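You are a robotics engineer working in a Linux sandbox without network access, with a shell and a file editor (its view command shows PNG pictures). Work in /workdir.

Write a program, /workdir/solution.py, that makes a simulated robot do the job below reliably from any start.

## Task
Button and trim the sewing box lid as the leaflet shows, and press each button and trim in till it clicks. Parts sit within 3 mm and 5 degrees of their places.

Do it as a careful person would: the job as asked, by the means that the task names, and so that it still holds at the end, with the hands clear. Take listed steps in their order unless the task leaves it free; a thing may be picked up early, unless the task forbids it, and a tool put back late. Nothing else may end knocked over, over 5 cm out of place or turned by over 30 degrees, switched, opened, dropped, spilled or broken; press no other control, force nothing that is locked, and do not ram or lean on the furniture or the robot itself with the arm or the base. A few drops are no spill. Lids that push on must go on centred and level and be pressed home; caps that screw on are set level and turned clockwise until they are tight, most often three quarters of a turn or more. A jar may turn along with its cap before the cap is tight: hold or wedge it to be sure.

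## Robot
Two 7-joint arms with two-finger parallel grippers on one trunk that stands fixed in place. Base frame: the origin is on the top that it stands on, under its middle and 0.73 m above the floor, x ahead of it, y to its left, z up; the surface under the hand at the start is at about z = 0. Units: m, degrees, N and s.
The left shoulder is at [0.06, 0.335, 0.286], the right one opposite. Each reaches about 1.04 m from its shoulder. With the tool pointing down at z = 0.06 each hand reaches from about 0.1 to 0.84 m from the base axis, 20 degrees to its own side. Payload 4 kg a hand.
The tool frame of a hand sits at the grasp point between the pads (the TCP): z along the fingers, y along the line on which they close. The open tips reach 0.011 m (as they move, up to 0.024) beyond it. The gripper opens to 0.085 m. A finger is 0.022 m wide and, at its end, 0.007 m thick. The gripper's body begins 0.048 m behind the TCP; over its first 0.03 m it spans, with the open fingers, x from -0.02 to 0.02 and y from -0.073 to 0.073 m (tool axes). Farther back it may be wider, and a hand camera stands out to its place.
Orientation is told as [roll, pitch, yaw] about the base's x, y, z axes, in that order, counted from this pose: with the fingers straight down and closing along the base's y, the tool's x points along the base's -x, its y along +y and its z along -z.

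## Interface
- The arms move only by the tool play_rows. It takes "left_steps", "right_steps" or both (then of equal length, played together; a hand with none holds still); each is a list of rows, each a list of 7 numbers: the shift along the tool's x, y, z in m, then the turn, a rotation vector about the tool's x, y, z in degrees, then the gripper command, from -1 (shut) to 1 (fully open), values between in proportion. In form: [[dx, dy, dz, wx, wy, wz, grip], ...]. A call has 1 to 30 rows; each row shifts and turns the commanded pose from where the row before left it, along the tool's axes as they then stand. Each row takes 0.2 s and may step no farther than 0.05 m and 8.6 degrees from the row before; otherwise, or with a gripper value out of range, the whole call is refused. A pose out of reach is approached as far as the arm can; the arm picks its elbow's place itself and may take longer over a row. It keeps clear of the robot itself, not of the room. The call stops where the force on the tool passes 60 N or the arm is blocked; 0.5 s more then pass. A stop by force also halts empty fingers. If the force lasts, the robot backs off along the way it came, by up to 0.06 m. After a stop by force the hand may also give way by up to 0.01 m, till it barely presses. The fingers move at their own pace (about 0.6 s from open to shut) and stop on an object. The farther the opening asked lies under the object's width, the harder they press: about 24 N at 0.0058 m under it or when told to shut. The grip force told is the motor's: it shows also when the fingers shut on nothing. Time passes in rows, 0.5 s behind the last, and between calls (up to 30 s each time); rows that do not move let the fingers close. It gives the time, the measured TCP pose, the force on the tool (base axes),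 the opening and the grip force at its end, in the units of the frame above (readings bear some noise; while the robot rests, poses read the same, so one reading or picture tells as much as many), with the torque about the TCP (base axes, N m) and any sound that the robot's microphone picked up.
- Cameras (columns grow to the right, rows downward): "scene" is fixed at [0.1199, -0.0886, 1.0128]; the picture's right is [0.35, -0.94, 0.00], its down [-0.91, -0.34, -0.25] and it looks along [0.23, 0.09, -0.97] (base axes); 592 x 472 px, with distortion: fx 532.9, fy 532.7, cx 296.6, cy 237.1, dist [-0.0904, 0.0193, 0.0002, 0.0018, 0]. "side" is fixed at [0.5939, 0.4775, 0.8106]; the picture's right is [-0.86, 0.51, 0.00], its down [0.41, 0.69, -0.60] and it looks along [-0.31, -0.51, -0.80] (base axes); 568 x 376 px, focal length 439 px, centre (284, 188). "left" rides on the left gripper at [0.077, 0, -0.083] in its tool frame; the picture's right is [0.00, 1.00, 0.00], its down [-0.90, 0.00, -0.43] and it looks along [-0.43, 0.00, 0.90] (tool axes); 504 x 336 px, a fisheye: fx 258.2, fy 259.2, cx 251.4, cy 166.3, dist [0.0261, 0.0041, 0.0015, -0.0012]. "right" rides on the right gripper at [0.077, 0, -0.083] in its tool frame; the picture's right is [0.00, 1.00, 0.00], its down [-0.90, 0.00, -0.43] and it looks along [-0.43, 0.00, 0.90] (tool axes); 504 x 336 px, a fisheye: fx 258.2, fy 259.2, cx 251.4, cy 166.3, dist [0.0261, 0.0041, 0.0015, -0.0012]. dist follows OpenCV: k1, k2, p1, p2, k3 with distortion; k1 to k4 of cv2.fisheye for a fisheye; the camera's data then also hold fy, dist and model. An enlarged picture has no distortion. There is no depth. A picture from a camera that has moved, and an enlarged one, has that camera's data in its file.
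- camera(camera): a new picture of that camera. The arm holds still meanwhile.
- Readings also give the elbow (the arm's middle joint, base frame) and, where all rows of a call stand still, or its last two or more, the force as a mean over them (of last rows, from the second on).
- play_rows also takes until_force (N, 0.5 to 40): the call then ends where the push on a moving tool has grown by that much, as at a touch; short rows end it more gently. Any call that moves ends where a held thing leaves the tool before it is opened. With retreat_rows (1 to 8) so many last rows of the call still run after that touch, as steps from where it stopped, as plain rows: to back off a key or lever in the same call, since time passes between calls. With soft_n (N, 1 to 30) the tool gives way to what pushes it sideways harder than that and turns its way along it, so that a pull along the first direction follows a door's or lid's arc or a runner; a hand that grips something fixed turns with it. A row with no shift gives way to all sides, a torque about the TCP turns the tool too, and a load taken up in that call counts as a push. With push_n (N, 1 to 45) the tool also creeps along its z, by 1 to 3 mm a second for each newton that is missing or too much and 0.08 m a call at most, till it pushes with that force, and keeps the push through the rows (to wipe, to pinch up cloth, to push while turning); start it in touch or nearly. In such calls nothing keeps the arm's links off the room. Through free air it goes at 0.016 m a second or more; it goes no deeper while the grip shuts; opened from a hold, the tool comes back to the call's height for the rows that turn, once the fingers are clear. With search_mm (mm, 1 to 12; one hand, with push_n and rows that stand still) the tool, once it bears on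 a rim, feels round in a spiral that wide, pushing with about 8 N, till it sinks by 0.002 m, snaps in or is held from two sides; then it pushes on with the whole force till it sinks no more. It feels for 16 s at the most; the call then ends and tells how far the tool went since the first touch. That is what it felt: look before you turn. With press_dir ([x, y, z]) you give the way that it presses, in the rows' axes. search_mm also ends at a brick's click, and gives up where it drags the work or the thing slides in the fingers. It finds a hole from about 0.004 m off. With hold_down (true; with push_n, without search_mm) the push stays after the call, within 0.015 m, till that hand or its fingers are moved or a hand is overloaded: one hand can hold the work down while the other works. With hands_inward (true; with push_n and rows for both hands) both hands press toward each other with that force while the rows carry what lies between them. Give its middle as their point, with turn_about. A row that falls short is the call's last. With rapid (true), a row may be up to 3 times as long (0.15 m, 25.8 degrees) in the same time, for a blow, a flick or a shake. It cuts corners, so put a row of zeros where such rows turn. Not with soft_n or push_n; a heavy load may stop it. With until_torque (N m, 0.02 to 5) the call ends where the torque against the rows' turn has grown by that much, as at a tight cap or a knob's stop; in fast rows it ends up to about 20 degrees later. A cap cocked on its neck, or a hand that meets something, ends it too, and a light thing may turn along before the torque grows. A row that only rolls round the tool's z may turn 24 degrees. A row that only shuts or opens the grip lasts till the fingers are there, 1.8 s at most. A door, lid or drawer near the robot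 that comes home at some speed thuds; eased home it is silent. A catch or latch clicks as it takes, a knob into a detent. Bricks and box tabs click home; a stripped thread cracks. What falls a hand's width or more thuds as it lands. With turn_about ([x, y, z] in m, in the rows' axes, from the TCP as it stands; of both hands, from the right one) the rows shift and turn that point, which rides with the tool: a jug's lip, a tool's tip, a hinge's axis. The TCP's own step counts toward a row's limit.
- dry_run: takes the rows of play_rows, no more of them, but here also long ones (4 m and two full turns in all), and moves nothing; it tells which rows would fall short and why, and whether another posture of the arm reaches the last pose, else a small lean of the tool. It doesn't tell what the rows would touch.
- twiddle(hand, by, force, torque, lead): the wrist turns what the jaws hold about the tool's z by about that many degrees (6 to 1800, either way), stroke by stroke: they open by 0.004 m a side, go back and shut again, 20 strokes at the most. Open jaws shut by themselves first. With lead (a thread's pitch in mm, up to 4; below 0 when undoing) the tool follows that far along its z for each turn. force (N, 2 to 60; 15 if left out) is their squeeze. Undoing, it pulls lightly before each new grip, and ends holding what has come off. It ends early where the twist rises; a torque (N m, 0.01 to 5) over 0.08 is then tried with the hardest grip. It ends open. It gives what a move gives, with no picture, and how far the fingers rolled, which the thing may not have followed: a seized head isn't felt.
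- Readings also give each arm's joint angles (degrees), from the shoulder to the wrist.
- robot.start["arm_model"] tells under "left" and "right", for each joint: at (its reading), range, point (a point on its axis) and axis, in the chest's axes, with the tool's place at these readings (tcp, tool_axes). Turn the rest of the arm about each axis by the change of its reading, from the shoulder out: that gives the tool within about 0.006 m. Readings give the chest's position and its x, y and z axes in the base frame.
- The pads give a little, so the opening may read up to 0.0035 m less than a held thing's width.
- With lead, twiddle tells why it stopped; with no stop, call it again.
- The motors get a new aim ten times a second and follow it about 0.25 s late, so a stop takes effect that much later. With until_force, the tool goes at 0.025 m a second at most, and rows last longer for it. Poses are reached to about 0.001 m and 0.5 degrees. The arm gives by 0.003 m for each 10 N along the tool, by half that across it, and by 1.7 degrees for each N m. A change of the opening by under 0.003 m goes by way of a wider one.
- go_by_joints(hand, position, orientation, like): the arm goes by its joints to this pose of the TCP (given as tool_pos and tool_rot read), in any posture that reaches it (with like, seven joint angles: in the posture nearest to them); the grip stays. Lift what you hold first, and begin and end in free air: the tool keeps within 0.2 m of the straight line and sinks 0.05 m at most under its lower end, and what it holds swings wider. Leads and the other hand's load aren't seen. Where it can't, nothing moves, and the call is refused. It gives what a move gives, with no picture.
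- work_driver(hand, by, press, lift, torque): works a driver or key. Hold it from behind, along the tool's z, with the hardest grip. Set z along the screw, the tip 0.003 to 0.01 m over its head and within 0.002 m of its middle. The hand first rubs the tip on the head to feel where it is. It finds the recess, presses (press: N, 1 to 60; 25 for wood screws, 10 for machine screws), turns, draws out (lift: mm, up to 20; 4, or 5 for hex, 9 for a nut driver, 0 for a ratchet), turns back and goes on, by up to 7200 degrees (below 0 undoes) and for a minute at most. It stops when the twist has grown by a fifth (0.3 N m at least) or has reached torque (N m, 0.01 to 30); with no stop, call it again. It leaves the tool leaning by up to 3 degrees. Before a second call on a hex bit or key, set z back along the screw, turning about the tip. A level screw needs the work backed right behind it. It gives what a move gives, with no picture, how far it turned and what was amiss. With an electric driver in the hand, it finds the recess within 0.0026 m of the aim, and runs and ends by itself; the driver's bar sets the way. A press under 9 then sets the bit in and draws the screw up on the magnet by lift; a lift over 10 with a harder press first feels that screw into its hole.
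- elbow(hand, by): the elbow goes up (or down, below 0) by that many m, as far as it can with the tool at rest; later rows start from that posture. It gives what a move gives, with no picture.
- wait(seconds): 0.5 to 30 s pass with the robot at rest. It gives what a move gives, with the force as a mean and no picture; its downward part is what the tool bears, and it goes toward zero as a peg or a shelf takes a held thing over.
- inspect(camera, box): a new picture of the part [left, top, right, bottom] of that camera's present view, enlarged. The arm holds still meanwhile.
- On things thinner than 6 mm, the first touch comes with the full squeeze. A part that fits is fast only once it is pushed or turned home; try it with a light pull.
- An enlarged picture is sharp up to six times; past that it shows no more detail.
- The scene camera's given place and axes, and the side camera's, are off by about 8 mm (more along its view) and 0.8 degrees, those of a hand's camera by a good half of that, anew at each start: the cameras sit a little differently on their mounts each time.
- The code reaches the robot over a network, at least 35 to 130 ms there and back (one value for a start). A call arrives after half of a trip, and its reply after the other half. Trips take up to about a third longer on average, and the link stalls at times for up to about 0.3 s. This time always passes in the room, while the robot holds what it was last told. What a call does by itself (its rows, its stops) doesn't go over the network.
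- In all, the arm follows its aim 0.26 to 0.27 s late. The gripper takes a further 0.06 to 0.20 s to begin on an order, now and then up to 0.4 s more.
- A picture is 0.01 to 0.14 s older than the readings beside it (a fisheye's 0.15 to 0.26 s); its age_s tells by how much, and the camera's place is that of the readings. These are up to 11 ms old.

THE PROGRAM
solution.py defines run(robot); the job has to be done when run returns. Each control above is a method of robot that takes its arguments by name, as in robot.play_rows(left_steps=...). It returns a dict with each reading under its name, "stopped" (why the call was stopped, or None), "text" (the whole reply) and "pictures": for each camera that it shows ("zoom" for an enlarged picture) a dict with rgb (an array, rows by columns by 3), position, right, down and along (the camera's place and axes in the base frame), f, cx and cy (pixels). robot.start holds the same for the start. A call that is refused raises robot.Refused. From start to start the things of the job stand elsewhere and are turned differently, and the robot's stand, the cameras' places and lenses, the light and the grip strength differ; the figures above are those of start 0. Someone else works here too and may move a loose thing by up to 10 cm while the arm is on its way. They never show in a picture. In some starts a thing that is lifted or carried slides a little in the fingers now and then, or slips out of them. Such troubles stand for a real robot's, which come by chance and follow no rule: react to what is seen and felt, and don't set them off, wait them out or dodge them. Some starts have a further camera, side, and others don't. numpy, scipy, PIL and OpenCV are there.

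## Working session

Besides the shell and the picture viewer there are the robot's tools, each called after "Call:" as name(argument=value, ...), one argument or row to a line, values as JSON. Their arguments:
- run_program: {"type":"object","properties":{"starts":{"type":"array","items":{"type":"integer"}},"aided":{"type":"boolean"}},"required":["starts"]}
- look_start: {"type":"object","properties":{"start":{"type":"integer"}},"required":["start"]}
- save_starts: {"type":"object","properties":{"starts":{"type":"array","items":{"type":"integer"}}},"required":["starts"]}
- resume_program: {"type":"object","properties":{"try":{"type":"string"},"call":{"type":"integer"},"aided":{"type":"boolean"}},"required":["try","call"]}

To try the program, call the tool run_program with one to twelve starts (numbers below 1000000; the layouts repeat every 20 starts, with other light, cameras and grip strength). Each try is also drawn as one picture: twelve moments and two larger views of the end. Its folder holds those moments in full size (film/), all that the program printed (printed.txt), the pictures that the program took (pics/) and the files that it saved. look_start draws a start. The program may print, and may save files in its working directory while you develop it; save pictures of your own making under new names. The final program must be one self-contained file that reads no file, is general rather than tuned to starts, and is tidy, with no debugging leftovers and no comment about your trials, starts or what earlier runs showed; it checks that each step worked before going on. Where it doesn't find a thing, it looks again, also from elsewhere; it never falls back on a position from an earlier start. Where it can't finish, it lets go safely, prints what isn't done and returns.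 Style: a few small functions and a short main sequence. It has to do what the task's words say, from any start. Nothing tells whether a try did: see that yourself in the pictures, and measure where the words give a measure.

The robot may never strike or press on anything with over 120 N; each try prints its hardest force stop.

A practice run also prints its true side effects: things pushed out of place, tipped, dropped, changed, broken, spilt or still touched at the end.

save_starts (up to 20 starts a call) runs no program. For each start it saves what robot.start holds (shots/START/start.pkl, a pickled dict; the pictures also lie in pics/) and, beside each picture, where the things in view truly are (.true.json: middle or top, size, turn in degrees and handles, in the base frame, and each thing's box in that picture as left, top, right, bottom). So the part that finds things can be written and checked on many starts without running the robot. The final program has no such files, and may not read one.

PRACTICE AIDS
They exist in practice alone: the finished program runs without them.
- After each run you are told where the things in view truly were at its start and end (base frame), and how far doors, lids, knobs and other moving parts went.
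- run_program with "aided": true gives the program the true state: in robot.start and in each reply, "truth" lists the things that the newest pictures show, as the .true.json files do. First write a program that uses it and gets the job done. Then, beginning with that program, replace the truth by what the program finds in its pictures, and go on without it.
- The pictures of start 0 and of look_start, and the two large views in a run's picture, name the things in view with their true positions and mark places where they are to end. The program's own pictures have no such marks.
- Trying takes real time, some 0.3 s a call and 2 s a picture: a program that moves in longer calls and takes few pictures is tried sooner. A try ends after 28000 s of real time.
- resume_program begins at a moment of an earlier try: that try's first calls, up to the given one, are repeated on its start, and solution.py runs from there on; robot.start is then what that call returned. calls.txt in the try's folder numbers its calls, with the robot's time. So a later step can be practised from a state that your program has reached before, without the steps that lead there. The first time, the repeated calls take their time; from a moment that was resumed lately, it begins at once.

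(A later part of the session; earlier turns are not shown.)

Call:
run_program(
  starts=[203,206,209,211,213,215,218,220],
  aided=true,
)

```text
start 203: the program ran to its end; ended at 1426 s after 778 calls; force stops 0; side effects: none; picture: runs/029_start203/film.png
truly, at the start (base frame, m): tufted sewing box lid middle [0.348, -0.174, 0.019], turned -86.0 degrees; cream covered button middle [0.123, -0.169, 0.014], turned -119.0 degrees; yellow covered button middle [0.204, -0.122, 0.014], turned 47.0 degrees; cream covered button middle [0.303, 0.105, 0.014], turned 154.0 degrees; cream covered button middle [0.551, 0.043, 0.014], turned 78.0 degrees; yellow covered button middle [0.453, 0.097, 0.014], turned -106.0 degrees; cream covered button middle [0.178, -0.019, 0.014], turned 88.0 degrees; yellow covered button middle [0.481, -0.066, 0.014], turned 63.0 degrees; yellow covered button middle [0.502, 0.045, 0.014], turned 16.0 degrees; long nailhead trim middle [0.366, -0.345, 0.017], turned 0.0 degrees; long nailhead trim middle [0.366, -0.425, 0.017], turned 0.0 degrees; short nailhead trim middle [0.366, -0.385, 0.017], turned -90.0 degrees; short nailhead trim middle [0.436, -0.471, 0.014], turned 91.0 degrees; red remnant middle [0.506, -0.609, 0.013], its own corners [[0.442, -0.546, 0.001], [0.416, -0.666, 0.003], [0.566, -0.694, 0.001], [0.598, -0.536, 0.009]], 39% lying open; blue remnant middle [0.31, -0.61, 0.013], its own corners [[0.208, -0.528, 0.005], [0.234, -0.691, 0.001], [0.364, -0.701, 0.001], [0.371, -0.531, 0.001]], 38% lying open; tufted lid leaflet middle [0.614, -0.218, 0.133], turned -90.0 degrees
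truly, at the end (base frame, m): tufted sewing box lid middle [0.348, -0.174, 0.019], turned -86.0 degrees; cream covered button middle [0.311, -0.246, 0.028], turned -114.0 degrees; yellow covered button middle [0.39, -0.171, 0.028], turned 79.0 degrees; cream covered button middle [0.385, -0.101, 0.028], turned 159.0 degrees; cream covered button middle [0.394, -0.241, 0.028], turned 82.0 degrees; yellow covered button middle [0.306, -0.176, 0.028], turned -69.0 degrees; cream covered button middle [0.301, -0.107, 0.028], turned -17.0 degrees; yellow covered button middle [0.35, -0.209, 0.028], turned -102.0 degrees; yellow covered button middle [0.346, -0.139, 0.028], turned -27.0 degrees; long nailhead trim middle [0.431, -0.168, 0.027], turned 94.0 degrees; long nailhead trim middle [0.265, -0.179, 0.027], turned 94.0 degrees; short nailhead trim middle [0.34, -0.056, 0.027], turned -86.0 degrees; short nailhead trim middle [0.356, -0.292, 0.027], turned 93.0 degrees; cross stretcher middle [0.381, 0.245, 0.006], turned -90.0 degrees; side stretcher middle [0.443, 0.28, 0.012], turned -90.0 degrees; long footstool rail middle [0.314, 0.245, 0.01], turned -90.0 degrees
Looking again: the yellow button slipped out of the fingers.
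Looking again: the yellow button slipped out of the fingers.
Looking again: the yellow button slipped out of the fingers.
Looking again: the cream button slipped out of the fingers.
Looking again: the fingers did not get the cream button.
All buttons and trims are pressed home.

start 206: the program ran to its end; ended at 2299 s after 1332 calls; force stops 0; side effects: lid button2 on the floor; picture: runs/029_start206/film.png
truly, at the start (base frame, m): tufted sewing box lid middle [0.362, -0.181, 0.019], turned -88.0 degrees; cream covered button middle [0.365, 0.177, 0.014], turned 11.0 degrees; yellow covered button middle [0.199, 0.058, 0.014], turned 27.0 degrees; cream covered button middle [0.431, -0.022, 0.014], turned 24.0 degrees; cream covered button middle [0.173, -0.129, 0.014], turned 0.0 degrees; yellow covered button middle [0.546, 0.07, 0.014], turned 90.0 degrees; cream covered button middle [0.193, -0.186, 0.014], turned -118.0 degrees; yellow covered button middle [0.169, -0.083, 0.014], turned -1.0 degrees; yellow covered button middle [0.501, 0.097, 0.014], turned -82.0 degrees; long nailhead trim middle [0.355, -0.348, 0.017], turned 3.0 degrees; long nailhead trim middle [0.359, -0.428, 0.017], turned 3.0 degrees; short nailhead trim middle [0.357, -0.388, 0.017], turned -87.0 degrees; short nailhead trim middle [0.36, -0.468, 0.017], turned -87.0 degrees; tufted lid leaflet middle [0.61, -0.207, 0.133], turned -89.0 degrees; trim rest middle [0.358, -0.408, 0.008], turned -87.0 degrees; red remnant middle [0.506, -0.609, 0.013], its own corners [[0.442, -0.546, 0.001], [0.416, -0.666, 0.003], [0.566, -0.694, 0.001], [0.598, -0.536, 0.009]], 39% lying open
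truly, at the end (base frame, m): tufted sewing box lid middle [0.362, -0.181, 0.019], turned -88.0 degrees; cream covered button middle [0.318, -0.112, 0.028], turned 17.0 degrees; yellow covered button middle [0.361, -0.146, 0.028], turned 28.0 degrees; cream covered button middle [0.552, 0.209, -0.719], turned -1.0 degrees; cream covered button middle [0.322, -0.252, 0.028], turned 1.0 degrees; yellow covered button middle [0.404, -0.18, 0.028], turned 77.0 degrees; cream covered button middle [0.406, -0.25, 0.028], turned 56.0 degrees; yellow covered button middle [0.32, -0.182, 0.028], turned 1.0 degrees; yellow covered button middle [0.363, -0.216, 0.028], turned -75.0 degrees; long nailhead trim middle [0.279, -0.183, 0.027], turned 92.0 degrees; long nailhead trim middle [0.445, -0.178, 0.027], turned 92.0 degrees; short nailhead trim middle [0.358, -0.063, 0.027], turned -88.0 degrees; short nailhead trim middle [0.365, -0.299, 0.027], turned 92.0 degrees; side stretcher middle [0.443, 0.28, 0.012], turned -90.0 degrees; cross stretcher middle [0.376, 0.263, 0.006], turned -87.0 degrees; footstool leaflet middle [0.625, 0.45, 0.133], turned -90.0 degrees
Looking again: the yellow button slipped out of the fingers.
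Looking again: the yellow button slipped out of the fingers.
Looking again: the cream button slipped out of the fingers.
Looking again: the cream button slipped out of the fingers.
Looking again: the cream button slipped out of the fingers.
Looking again: there is no cream button at that place.
Looking again: the cream button slipped out of the fingers.
Looking again: the cream button slipped out of the fingers.
Looking again: the cream button slipped out of the fingers.
Looking again: what lies there is no loose cream button.
Looking again: what lies there is no loose cream button.
Looking again: what lies there is no loose cream button.
Looking again: what lies there is no loose cream button.
Looking again: there is no cream button at that place.
Looking again: what lies there is no loose cream button.
Looking again: what lies there is no loose cream button.
Looking again: there is no cream button at that place.
Looking again: what lies there is no loose cream button.
Looking again: there is no cream button at that place.
Looking again: what lies there is no loose cream button.
Looking again: what lies there is no loose cream button.
Looking again: what lies there is no loose cream button.
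Looking again: there is no cream button at that place.
Looking again: what lies there is no loose cream button.
Looking again: what lies there is no loose cream button.
Looking again: there is no cream button at that place.
Looking again: there is no cream button at that place.
Not done: cream button.

start 209: the program ran to its end; ended at 3503 s after 1794 calls; force stops 0; side effects: none; picture: runs/029_start209/film.png
truly, at the start (base frame, m): tufted sewing box lid middle [0.356, -0.175, 0.019], turned -90.0 degrees; cream covered button middle [0.485, -0.167, 0.014], turned 113.0 degrees; yellow covered button middle [0.551, 0.078, 0.014], turned 46.0 degrees; cream covered button middle [0.386, -0.031, 0.011], turned -1.0 degrees; cream covered button middle [0.177, 0.006, 0.014], turned -126.0 degrees; yellow covered button middle [0.229, -0.085, 0.014], turned -58.0 degrees; cream covered button middle [0.484, -0.214, 0.014], turned 179.0 degrees; yellow covered button middle [0.436, 0.144, 0.014], turned 89.0 degrees; yellow covered button middle [0.501, -0.041, 0.014], turned 110.0 degrees; long nailhead trim middle [0.356, -0.346, 0.017], turned -2.0 degrees; long nailhead trim middle [0.353, -0.426, 0.017], turned -2.0 degrees; short nailhead trim middle [0.355, -0.386, 0.017], turned -92.0 degrees; short nailhead trim middle [0.286, -0.477, 0.014], turned 96.0 degrees; button block middle [0.344, 0.071, 0.01], turned -89.0 degrees; red remnant middle [0.506, -0.609, 0.013], its own corners [[0.442, -0.546, 0.001], [0.417, -0.666, 0.003], [0.566, -0.694, 0.001], [0.598, -0.535, 0.009]], 39% lying open; blue remnant middle [0.31, -0.61, 0.013], its own corners [[0.208, -0.528, 0.005], [0.234, -0.69, 0.001], [0.364, -0.7, 0.001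], [0.371, -0.531, 0.001]], 38% lying open
truly, at the end (base frame, m): tufted sewing box lid middle [0.356, -0.175, 0.019], turned -90.0 degrees; cream covered button middle [0.398, -0.245, 0.028], turned -73.0 degrees; yellow covered button middle [0.314, -0.175, 0.028], turned 0.0 degrees; cream covered button middle [0.314, -0.245, 0.028], turned 115.0 degrees; cream covered button middle [0.314, -0.105, 0.028], turned -122.0 degrees; yellow covered button middle [0.398, -0.175, 0.028], turned 136.0 degrees; cream covered button middle [0.398, -0.105, 0.028], turned 156.0 degrees; yellow covered button middle [0.356, -0.21, 0.028], turned -104.0 degrees; yellow covered button middle [0.356, -0.14, 0.028], turned 164.0 degrees; long nailhead trim middle [0.439, -0.175, 0.027], turned -90.0 degrees; long nailhead trim middle [0.273, -0.175, 0.027], turned -90.0 degrees; short nailhead trim middle [0.356, -0.293, 0.027], turned 90.0 degrees; short nailhead trim middle [0.356, -0.057, 0.027], turned -90.0 degrees; side stretcher middle [0.443, 0.28, 0.012], turned -90.0 degrees; cross stretcher middle [0.381, 0.245, 0.006], turned -90.0 degrees; short footstool rail middle [0.406, 0.48, 0.01], turned -90.0 degrees
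Looking again: the yellow button slipped out of the fingers.
Looking again: the yellow button slipped out of the fingers.
Looking again: the yellow button slipped out of the fingers.
Looking again: the yellow button slipped out of the fingers.
Looking again: the yellow button slipped out of the fingers.
Looking again: the yellow button slipped out of the fingers.
Looking again: the yellow button slipped out of the fingers.
Looking again: the yellow button slipped out of the fingers.
Looking again: the yellow button slipped out of the fingers.
Looking again: the fingers met something on their way to the yellow button.
Looking again: what lies there is no loose yellow button.
Looking again: the fingers met something on their way to the yellow button.
Looking again: the yellow button slipped out of the fingers.
Looking again: the cream button slipped out of the fingers.
Looking again: what lies there is no loose cream button.
Looking again: the cream button slipped out of the fingers.
Looking again: what lies there is no loose cream button.
Looking again: the cream button slipped out of the fingers.
Looking again: the cream button slipped out of the fingers.
Looking again: the long trim slipped out of the fingers.
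Looking again: the long trim does not go in.
Looking again: the short trim slipped out of the fingers.
Looking again: the short trim slipped out of the fingers.
Looking again: the short trim slipped out of the fingers.
All buttons and trims are pressed home.

start 211: the program ran to its end; ended at 1518 s after 798 calls; force stops 0; side effects: none; picture: runs/029_start211/film.png
truly, at the start (base frame, m): tufted sewing box lid middle [0.356, -0.175, 0.019], turned -90.0 degrees; cream covered button middle [0.131, -0.006, 0.014], turned -60.0 degrees; yellow covered button middle [0.49, -0.002, 0.014], turned 113.0 degrees; cream covered button middle [0.215, -0.039, 0.014], turned 33.0 degrees; cream covered button middle [0.393, 0.174, 0.014], turned -40.0 degrees; yellow covered button middle [0.181, -0.084, 0.014], turned 106.0 degrees; cream covered button middle [0.492, -0.099, 0.014], turned 111.0 degrees; yellow covered button middle [0.578, 0.118, 0.014], turned -135.0 degrees; yellow covered button middle [0.214, -0.201, 0.014], turned 30.0 degrees; long nailhead trim middle [0.351, -0.339, 0.017], turned 4.0 degrees; long nailhead trim middle [0.356, -0.419, 0.017], turned 4.0 degrees; short nailhead trim middle [0.353, -0.379, 0.017], turned -86.0 degrees; short nailhead trim middle [0.358, -0.459, 0.017], turned -86.0 degrees; button block middle [0.356, 0.035, 0.01], turned -90.0 degrees; red remnant middle [0.506, -0.609, 0.013], its own corners [[0.442, -0.546, 0.001], [0.416, -0.666, 0.003], [0.566, -0.694, 0.001], [0.598, -0.536, 0.009]], 39% lying open; blue remnant middle [0.31, -0.61, 0.013], its own corners [[0.208, -0.528, 0.005], [0.234, -0.691, 0.001], [0.364, -0.701, 0.001], [0.371, -0.531, 0.001]], 38% lying open
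truly, at the end (base frame, m): tufted sewing box lid middle [0.356, -0.175, 0.019], turned -90.0 degrees; cream covered button middle [0.315, -0.245, 0.028], turned 25.0 degrees; yellow covered button middle [0.398, -0.174, 0.028], turned 116.0 degrees; cream covered button middle [0.314, -0.105, 0.028], turned 30.0 degrees; cream covered button middle [0.399, -0.244, 0.028], turned -135.0 degrees; yellow covered button middle [0.314, -0.175, 0.028], turned 107.0 degrees; cream covered button middle [0.398, -0.104, 0.028], turned 105.0 degrees; yellow covered button middle [0.357, -0.21, 0.028], turned -75.0 degrees; yellow covered button middle [0.356, -0.14, 0.028], turned -29.0 degrees; long nailhead trim middle [0.273, -0.175, 0.027], turned 90.0 degrees; long nailhead trim middle [0.439, -0.174, 0.027], turned 90.0 degrees; short nailhead trim middle [0.356, -0.057, 0.027], turned -90.0 degrees; short nailhead trim middle [0.357, -0.293, 0.027], turned 90.0 degrees; cross stretcher middle [0.375, 0.27, 0.006], turned -89.0 degrees; side stretcher middle [0.443, 0.28, 0.012], turned -90.0 degrees; long footstool rail middle [0.314, 0.245, 0.01], turned -90.0 degrees
Looking again: the yellow button slipped out of the fingers.
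Looking again: the yellow button slipped out of the fingers.
Looking again: the yellow button slipped out of the fingers.
Looking again: the long trim slipped out of the fingers.
Looking again: the long trim slipped out of the fingers.
All buttons and trims are pressed home.

start 213: the program ran to its end; ended at 3640 s after 2033 calls; force stops 0; side effects: none; picture: runs/029_start213/film.png
truly, at the start (base frame, m): tufted sewing box lid middle [0.355, -0.074, 0.019], turned -89.0 degrees; cream covered button middle [0.484, -0.154, 0.014], turned 42.0 degrees; yellow covered button middle [0.124, 0.059, 0.014], turned -72.0 degrees; cream covered button middle [0.138, 0.005, 0.014], turned -150.0 degrees; cream covered button middle [0.491, -0.011, 0.014], turned -103.0 degrees; yellow covered button middle [0.215, -0.059, 0.014], turned -155.0 degrees; cream covered button middle [0.441, 0.223, 0.014], turned -45.0 degrees; yellow covered button middle [0.185, 0.147, 0.014], turned -124.0 degrees; yellow covered button middle [0.386, 0.261, 0.013], turned 29.0 degrees; long nailhead trim middle [0.379, -0.249, 0.017], turned 1.0 degrees; long nailhead trim middle [0.38, -0.329, 0.017], turned 1.0 degrees; short nailhead trim middle [0.38, -0.289, 0.017], turned -89.0 degrees; short nailhead trim middle [0.381, -0.369, 0.017], turned -89.0 degrees; tufted lid leaflet middle [0.627, -0.093, 0.133], turned -89.0 degrees; red remnant middle [0.506, -0.509, 0.013], its own corners [[0.442, -0.446, 0.001], [0.417, -0.566, 0.003], [0.566, -0.594, 0.001], [0.598, -0.435, 0.009]], 39% lying open; trim rest middle [0.38, -0.309, 0.008], turned -89.0 degrees
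truly, at the end (base frame, m): tufted sewing box lid middle [0.355, -0.074, 0.019], turned -89.0 degrees; cream covered button middle [0.663, -0.422, 0.011], turned 177.0 degrees; yellow covered button middle [0.313, -0.075, 0.028], turned -74.0 degrees; cream covered button middle [0.314, -0.145, 0.028], turned 130.0 degrees; cream covered button middle [0.312, -0.005, 0.028], turned -102.0 degrees; yellow covered button middle [0.397, -0.074, 0.028], turned -156.0 degrees; cream covered button middle [0.398, -0.144, 0.028], turned -151.0 degrees; yellow covered button middle [0.354, -0.039, 0.028], turned -124.0 degrees; yellow covered button middle [0.355, -0.109, 0.028], turned 70.0 degrees; long nailhead trim middle [0.438, -0.073, 0.027], turned 91.0 degrees; long nailhead trim middle [0.272, -0.075, 0.027], turned 91.0 degrees; short nailhead trim middle [0.353, 0.044, 0.027], turned -89.0 degrees; short nailhead trim middle [0.356, -0.192, 0.027], turned -89.0 degrees; cross stretcher middle [0.391, 0.356, 0.006], turned -92.0 degrees; side stretcher middle [0.443, 0.38, 0.012], turned -90.0 degrees; long footstool rail middle [0.314, 0.345, 0.01], turned -90.0 degrees
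 loose yellow button.
Looking again: what lies there is no loose yellow button.
Looking again: what lies there is no loose yellow button.
Looking again: there is no yellow button at that place.
Looking again: what lies there is no loose yellow button.
Looking again: what lies there is no loose yellow button.
Looking again: what lies there is no loose yellow button.
Looking again: what lies there is no loose yellow button.
Looking again: there is no yellow button at that place.
Looking again: what lies there is no loose yellow button.
Looking again: what lies there is no loose yellow button.
Looking again: what lies there is no loose yellow button.
Looking again: what lies there is no loose yellow button.
Looking again: the cream button slipped out of the fingers.
Looking again: the cream button slipped out of the fingers.
Looking again: the cream button slipped out of the fingers.
Looking again: what lies there is no loose cream button.
Looking again: the fingers met something on their way to the cream button.
Looking again: the fingers met something on their way to the cream button.
Looking again: the cream button slipped out of the fingers.
Looking again: the cream button slipped out of the fingers.
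Looking again: the cream button slipped out of the fingers.
Looking again: what lies there is no loose cream button.
Looking again: what lies there is no loose cream button.
Looking again: what lies there is no loose cream button.
Looking again: there is no cream button at that place.
Looking again: what lies there is no loose cream button.
Looking again: what lies there is no loose cream button.
Looking again: what lies there is no loose cream button.
Looking again: what lies there is no loose cream button.
Looking again: what lies there is no loose cream button.
Looking again: what lies there is no loose cream button.
Looking again: what lies there is no loose cream button.
Looking again: what lies there is no loose cream button.
Looking again: what lies there is no loose cream button.
Looking again: what lies there is no loose cream button.
Looking again: what lies there is no loose cream button.
Looking again: what lies there is no loose cream button.
Looking again: the short trim slipped out of the fingers.
Looking again: there is no short trim at that place.
Looking again: the short trim slipped out of the fingers.
Looking again: the short trim slipped out of the fingers.
Looking again: the short trim slipped out of the fingers.
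Not done: cream button.

start 215: the program ran to its end; ended at 3795 s after 2029 calls; force stops 0; side effects: none; picture: runs/029_start215/film.png
truly, at the start (base frame, m): tufted sewing box lid middle [0.356, -0.075, 0.019], turned -90.0 degrees; cream covered button middle [0.433, 0.25, 0.014], turned 43.0 degrees; yellow covered button middle [0.488, -0.053, 0.014], turned 56.0 degrees; cream covered button middle [0.496, -0.103, 0.014], turned -75.0 degrees; cream covered button middle [0.127, -0.028, 0.014], turned -3.0 degrees; yellow covered button middle [0.62, 0.118, 0.014], turned -162.0 degrees; cream covered button middle [0.507, 0.181, 0.014], turned 46.0 degrees; yellow covered button middle [0.128, 0.108, 0.014], turned 157.0 degrees; yellow covered button middle [0.485, 0.01, 0.014], turned -24.0 degrees; long nailhead trim middle [0.374, -0.252, 0.017], turned 0.0 degrees; long nailhead trim middle [0.374, -0.332, 0.017], turned 0.0 degrees; short nailhead trim middle [0.374, -0.292, 0.017], turned -90.0 degrees; short nailhead trim middle [0.374, -0.372, 0.017], turned -90.0 degrees; red remnant middle [0.506, -0.509, 0.013], its own corners [[0.442, -0.446, 0.001], [0.417, -0.566, 0.003], [0.566, -0.594, 0.001], [0.598, -0.435, 0.009]], 39% lying open; tufted lid leaflet middle [0.631, -0.138, 0.133], turned -90.0 degrees; trim rest middle [0.374, -0.312, 0.008], turned -90.0 degrees
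truly, at the end (base frame, m): tufted sewing box lid middle [0.356, -0.075, 0.019], turned -90.0 degrees; cream covered button middle [0.314, -0.145, 0.028], turned -57.0 degrees; yellow covered button middle [0.356, -0.04, 0.028], turned 55.0 degrees; cream covered button middle [0.398, -0.005, 0.028], turned -74.0 degrees; cream covered button middle [0.314, -0.005, 0.028], turned -31.0 degrees; yellow covered button middle [0.398, -0.075, 0.028], turned -113.0 degrees; cream covered button middle [0.398, -0.145, 0.028], turned -31.0 degrees; yellow covered button middle [0.314, -0.075, 0.028], turned -150.0 degrees; yellow covered button middle [0.356, -0.11, 0.028], turned -104.0 degrees; long nailhead trim middle [0.273, -0.075, 0.027], turned 90.0 degrees; long nailhead trim middle [0.439, -0.075, 0.027], turned 90.0 degrees; short nailhead trim middle [0.356, -0.193, 0.027], turned -90.0 degrees; short nailhead trim middle [0.356, 0.043, 0.027], turned -90.0 degrees; long footstool rail middle [0.314, 0.345, 0.01], turned -90.0 degrees; cross stretcher middle [0.381, 0.345, 0.006], turned -90.0 degrees; long footstool rail middle [0.246, 0.345, 0.01], turned -90.0 degrees
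Looking again: the yellow button slipped out of the fingers.
Looking again: the yellow button slipped out of the fingers.
Looking again: there is no yellow button at that place.
Looking again: it found no way there; nothing moved.
Looking again: the yellow button slipped out of the fingers.
Looking again: the yellow button slipped out of the fingers.
Looking again: the yellow button slipped out of the fingers.
Looking again: the yellow button slipped out of the fingers.
Looking again: the yellow button slipped out of the fingers.
Looking again: the yellow button slipped out of the fingers.
Looking again: the yellow button slipped out of the fingers.
Looking again: the yellow button slipped out of the fingers.
Looking again: the yellow button slipped out of the fingers.
Looking again: the yellow button slipped out of the fingers.
Looking again: the yellow button cannot be reached.
Looking again: the yellow button slipped out of the fingers.
Looking again: the yellow button slipped out of the fingers.
Looking again: the yellow button cannot be reached.
Looking again: the yellow button cannot be reached.
Looking again: the yellow button cannot be reached.
Looking again: the yellow button cannot be reached.
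Looking again: the yellow button cannot be reached.
Looking again: the yellow button cannot be reached.
Looking again: the cream button slipped out of the fingers.
Looking again: the cream button slipped out of the fingers.
Looking again: what lies there is no loose cream button.
Looking again: the cream button slipped out of the fingers.
Looking again: the cream button slipped out of the fingers.
Looking again: the cream button slipped out of the fingers.
Looking again: the cream button slipped out of the fingers.
Looking again: the cream button slipped out of the fingers.
Looking again: the cream button slipped out of the fingers.
Looking again: the long trim slipped out of the fingers.
Looking again: the long trim is not where it was.
Looking again: the long trim slipped out of the fingers.
Looking again: the short trim slipped out of the fingers.
All buttons and trims are pressed home.

start 218: the program ran to its end; ended at 2453 s after 1338 calls; force stops 0; side effects: none; picture: runs/029_start218/film.png
truly, at the start (base frame, m): tufted sewing box lid middle [0.354, -0.175, 0.019], turned -92.0 degrees; cream covered button middle [0.155, -0.114, 0.014], turned 173.0 degrees; yellow covered button middle [0.517, 0.107, 0.014], turned 103.0 degrees; cream covered button middle [0.4, 0.105, 0.014], turned 174.0 degrees; cream covered button middle [0.48, -0.161, 0.014], turned 3.0 degrees; yellow covered button middle [0.364, 0.161, 0.014], turned 70.0 degrees; cream covered button middle [0.486, -0.116, 0.014], turned -46.0 degrees; yellow covered button middle [0.343, 0.096, 0.014], turned 178.0 degrees; yellow covered button middle [0.202, 0.005, 0.014], turned -15.0 degrees; long nailhead trim middle [0.356, -0.345, 0.017], turned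 0.0 degrees; long nailhead trim middle [0.356, -0.425, 0.017], turned 0.0 degrees; short nailhead trim middle [0.356, -0.385, 0.017], turned -90.0 degrees; short nailhead trim middle [0.356, -0.465, 0.017], turned -90.0 degrees; tufted lid leaflet middle [0.621, -0.207, 0.133], turned -92.0 degrees; trim rest middle [0.356, -0.405, 0.008], turned -90.0 degrees; button block middle [0.356, 0.035, 0.01], turned -90.0 degrees
truly, at the end (base frame, m): tufted sewing box lid middle [0.355, -0.175, 0.019], turned -92.0 degrees; cream covered button middle [0.311, -0.244, 0.028], turned 178.0 degrees; yellow covered button middle [0.313, -0.174, 0.028], turned 105.0 degrees; cream covered button middle [0.395, -0.246, 0.028], turned 168.0 degrees; cream covered button middle [0.314, -0.104, 0.028], turned -3.0 degrees; yellow covered button middle [0.396, -0.176, 0.028], turned 73.0 degrees; cream covered button middle [0.398, -0.106, 0.028], turned -49.0 degrees; yellow covered button middle [0.354, -0.21, 0.028], turned 177.0 degrees; yellow covered button middle [0.355, -0.14, 0.028], turned -15.0 degrees; long nailhead trim middle [0.272, -0.173, 0.027], turned 88.0 degrees; long nailhead trim middle [0.437, -0.177, 0.027], turned 89.0 degrees; short nailhead trim middle [0.358, -0.057, 0.027], turned -92.0 degrees; short nailhead trim middle [0.462, -0.2, 0.036], turned 179.0 degrees; long footstool rail middle [0.314, 0.245, 0.01], turned -90.0 degrees; cross stretcher middle [0.372, 0.26, 0.006], turned -83.0 degrees; long footstool rail middle [0.246, 0.245, 0.01], turned -90.0 degrees
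Looking again: the cream button slipped out of the fingers.
Looking again: the long trim slipped out of the fingers.
Looking again: the long trim slipped out of the fingers.
Looking again: the short trim slipped out of the fingers.
Looking again: the short trim slipped out of the fingers.
Looking again: the short trim slipped out of the fingers.
Looking again: what lies there is no loose short trim.
Looking again: what lies there is no loose short trim.
Looking again: there is no short trim at that place.
Looking again: there is no short trim at that place.
Looking again: there is no short trim at that place.
Looking again: what lies there is no loose short trim.
Looking again: what lies there is no loose short trim.
Looking again: there is no short trim at that place.
Looking again: what lies there is no loose short trim.
Looking again: what lies there is no loose short trim.
Looking again: there is no short trim at that place.
Looking again: what lies there is no loose short trim.
Looking again: there is no short trim at that place.
Looking again: what lies there is no loose short trim.
Looking again: what lies there is no loose short trim.
Looking again: there is no short trim at that place.
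Looking again: there is no short trim at that place.
Looking again: what lies there is no loose short trim.
Looking again: what lies there is no loose short trim.
Looking again: what lies there is no loose short trim.
Looking again: what lies there is no loose short trim.
Looking again: what lies there is no loose short trim.
Not done: short trim.

start 220: the program ran to its end; ended at 3675 s after 2054 calls; force stops 0; side effects: none; picture: runs/029_start220/film.png
truly, at the start (base frame, m): tufted sewing box lid middle [0.335, -0.07, 0.019], turned 87.0 degrees; cream covered button middle [0.176, 0.203, 0.014], turned -100.0 degrees; yellow covered button middle [0.18, -0.1, 0.014], turned -174.0 degrees; cream covered button middle [0.439, 0.271, 0.014], turned -32.0 degrees; cream covered button middle [0.202, 0.174, 0.014], turned 15.0 degrees; yellow covered button middle [0.593, 0.163, 0.014], turned -102.0 degrees; cream covered button middle [0.499, 0.159, 0.014], turned -20.0 degrees; yellow covered button middle [0.483, 0.046, 0.014], turned 143.0 degrees; yellow covered button middle [0.383, 0.161, 0.02], turned -90.0 degrees; long nailhead trim middle [0.483, -0.121, 0.01], turned -89.0 degrees; long nailhead trim middle [0.378, -0.334, 0.017], turned 4.0 degrees; short nailhead trim middle [0.375, -0.294, 0.017], turned -86.0 degrees; short nailhead trim middle [0.451, -0.382, 0.014], turned 95.0 degrees; button block middle [0.356, 0.135, 0.01], turned -90.0 degrees; tufted lid leaflet middle [0.625, -0.09, 0.133], turned -90.0 degrees; trim rest middle [0.376, -0.314, 0.008], turned -86.0 degrees
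truly, at the end (base frame, m): tufted sewing box lid middle [0.335, -0.07, 0.019], turned 87.0 degrees; cream covered button middle [0.585, 0.359, 0.011], turned -46.0 degrees; yellow covered button middle [0.377, -0.072, 0.028], turned -78.0 degrees; cream covered button middle [0.29, -0.138, 0.028], turned -33.0 degrees; cream covered button middle [0.653, -0.314, 0.011], turned 1.0 degrees; yellow covered button middle [0.293, -0.068, 0.028], turned 161.0 degrees; cream covered button middle [0.374, -0.142, 0.028], turned -16.0 degrees; yellow covered button middle [0.337, -0.035, 0.028], turned 148.0 degrees; yellow covered button middle [0.334, -0.105, 0.028], turned -93.0 degrees; long nailhead trim middle [0.252, -0.066, 0.027], turned 87.0 degrees; long nailhead trim middle [0.418, -0.074, 0.027], turned -93.0 degrees; short nailhead trim middle [0.341, 0.048, 0.027], turned 87.0 degrees; short nailhead trim middle [0.33, -0.188, 0.027], turned 87.0 degrees; cross stretcher middle [0.381, 0.345, 0.006], turned -90.0 degrees; side stretcher middle [0.443, 0.38, 0.012], turned -90.0 degrees; long footstool rail middle [0.314, 0.345, 0.01], turned -90.0 degrees
Looking again: the yellow button slipped out of the fingers.
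Looking again: the yellow button slipped out of the fingers.
Looking again: the fingers did not get the yellow button.
Looking again: the fingers met something on their way to the yellow button.
Looking again: the cream button slipped out of the fingers.
Looking again: what lies there is no loose cream button.
Looking again: the cream button slipped out of the fingers.
Looking again: the cream button slipped out of the fingers.
Looking again: the cream button cannot be reached.
Looking again: what lies there is no loose cream button.
Looking again: the cream button cannot be reached.
Looking again: the cream button cannot be reached.
Looking again: the cream button cannot be reached.
Looking again: the cream button cannot be reached.
Looking again: the cream button cannot be reached.
Looking again: there is no cream button at that place.
Looking again: the cream button cannot be reached.
Looking again: the cream button cannot be reached.
Looking again: the cream button cannot be reached.
Looking again: the cream button cannot be reached.
Looking again: the cream button cannot be reached.
Looking again: the cream button cannot be reached.
Looking again: the cream button cannot be reached.
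Looking again: the cream button cannot be reached.
Looking again: the cream button cannot be reached.
Looking again: there is no cream button at that place.
Looking again: the cream button cannot be reached.
Looking again: what lies there is no loose cream button.
Looking again: the cream button cannot be reached.
Looking again: the long trim slipped out of the fingers.
Looking again: the long trim slipped out of the fingers.
Looking again: the long trim slipped out of the fingers.
Looking again: the short trim slipped out of the fingers.
Looking again: the short trim slipped out of the fingers.
Looking again: the short trim slipped out of the fingers.
Looking again: the fingers did not get the short trim.
Looking again: the short trim slipped out of the fingers.
Looking again: the short trim slipped out of the fingers.
Looking again: the short trim slipped out of the fingers.
Not done: cream button, cream button.
```

```bash
cd /workdir && ls && wc -l src/*.py
```

```text
__pycache__
dev
pics
runs
shots
solution.py
src
start0
  145 src/a_geometry.py
   71 src/b_parts.py
  115 src/c_picture.py
   63 src/d_lid.py
  149 src/e_find.py
  219 src/f_arm.py
  225 src/g_bench.py
  364 src/h_handle.py
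   69 src/m_main.py
 1420 total
```

```bash
cd /workdir && ls runs | tail -12; for d in runs/029_*; do echo == $d; grep -n -i "STRETCHER\|pop" $d/trace.txt | head -12; done
```

```text
025_start115
026_start115
027_start111
028_start112
029_start203
029_start206
029_start209
029_start211
029_start213
029_start215
029_start218
029_start220
== runs/029_start203
153:[772 1418s] STRETCHER cross
155:[775 1422s] STRETCHER side
== runs/029_start206
205:[1326 2292s] STRETCHER cross
207:[1329 2296s] STRETCHER side
== runs/029_start209
334:[1788 3496s] STRETCHER cross
336:[1791 3500s] STRETCHER side
== runs/029_start211
160:[792 1511s] STRETCHER cross
162:[795 1515s] STRETCHER side
== runs/029_start213
264:[1879 3328s]     left stop: None | heard pop [ 358.4 -192.3   53.1] F [-0.2, -1.2, 0.6] w 0.0189
295:[2027 3633s] STRETCHER cross
297:[2030 3637s] STRETCHER side
== runs/029_start215
350:[2015 3777s] STRETCHER cross
352:[2018 3781s] STRETCHER side
== runs/029_start218
198:[1324 2436s] STRETCHER cross
200:[1327 2440s] STRETCHER side
== runs/029_start220
318:[2048 3668s] STRETCHER cross
320:[2051 3672s] STRETCHER side
```

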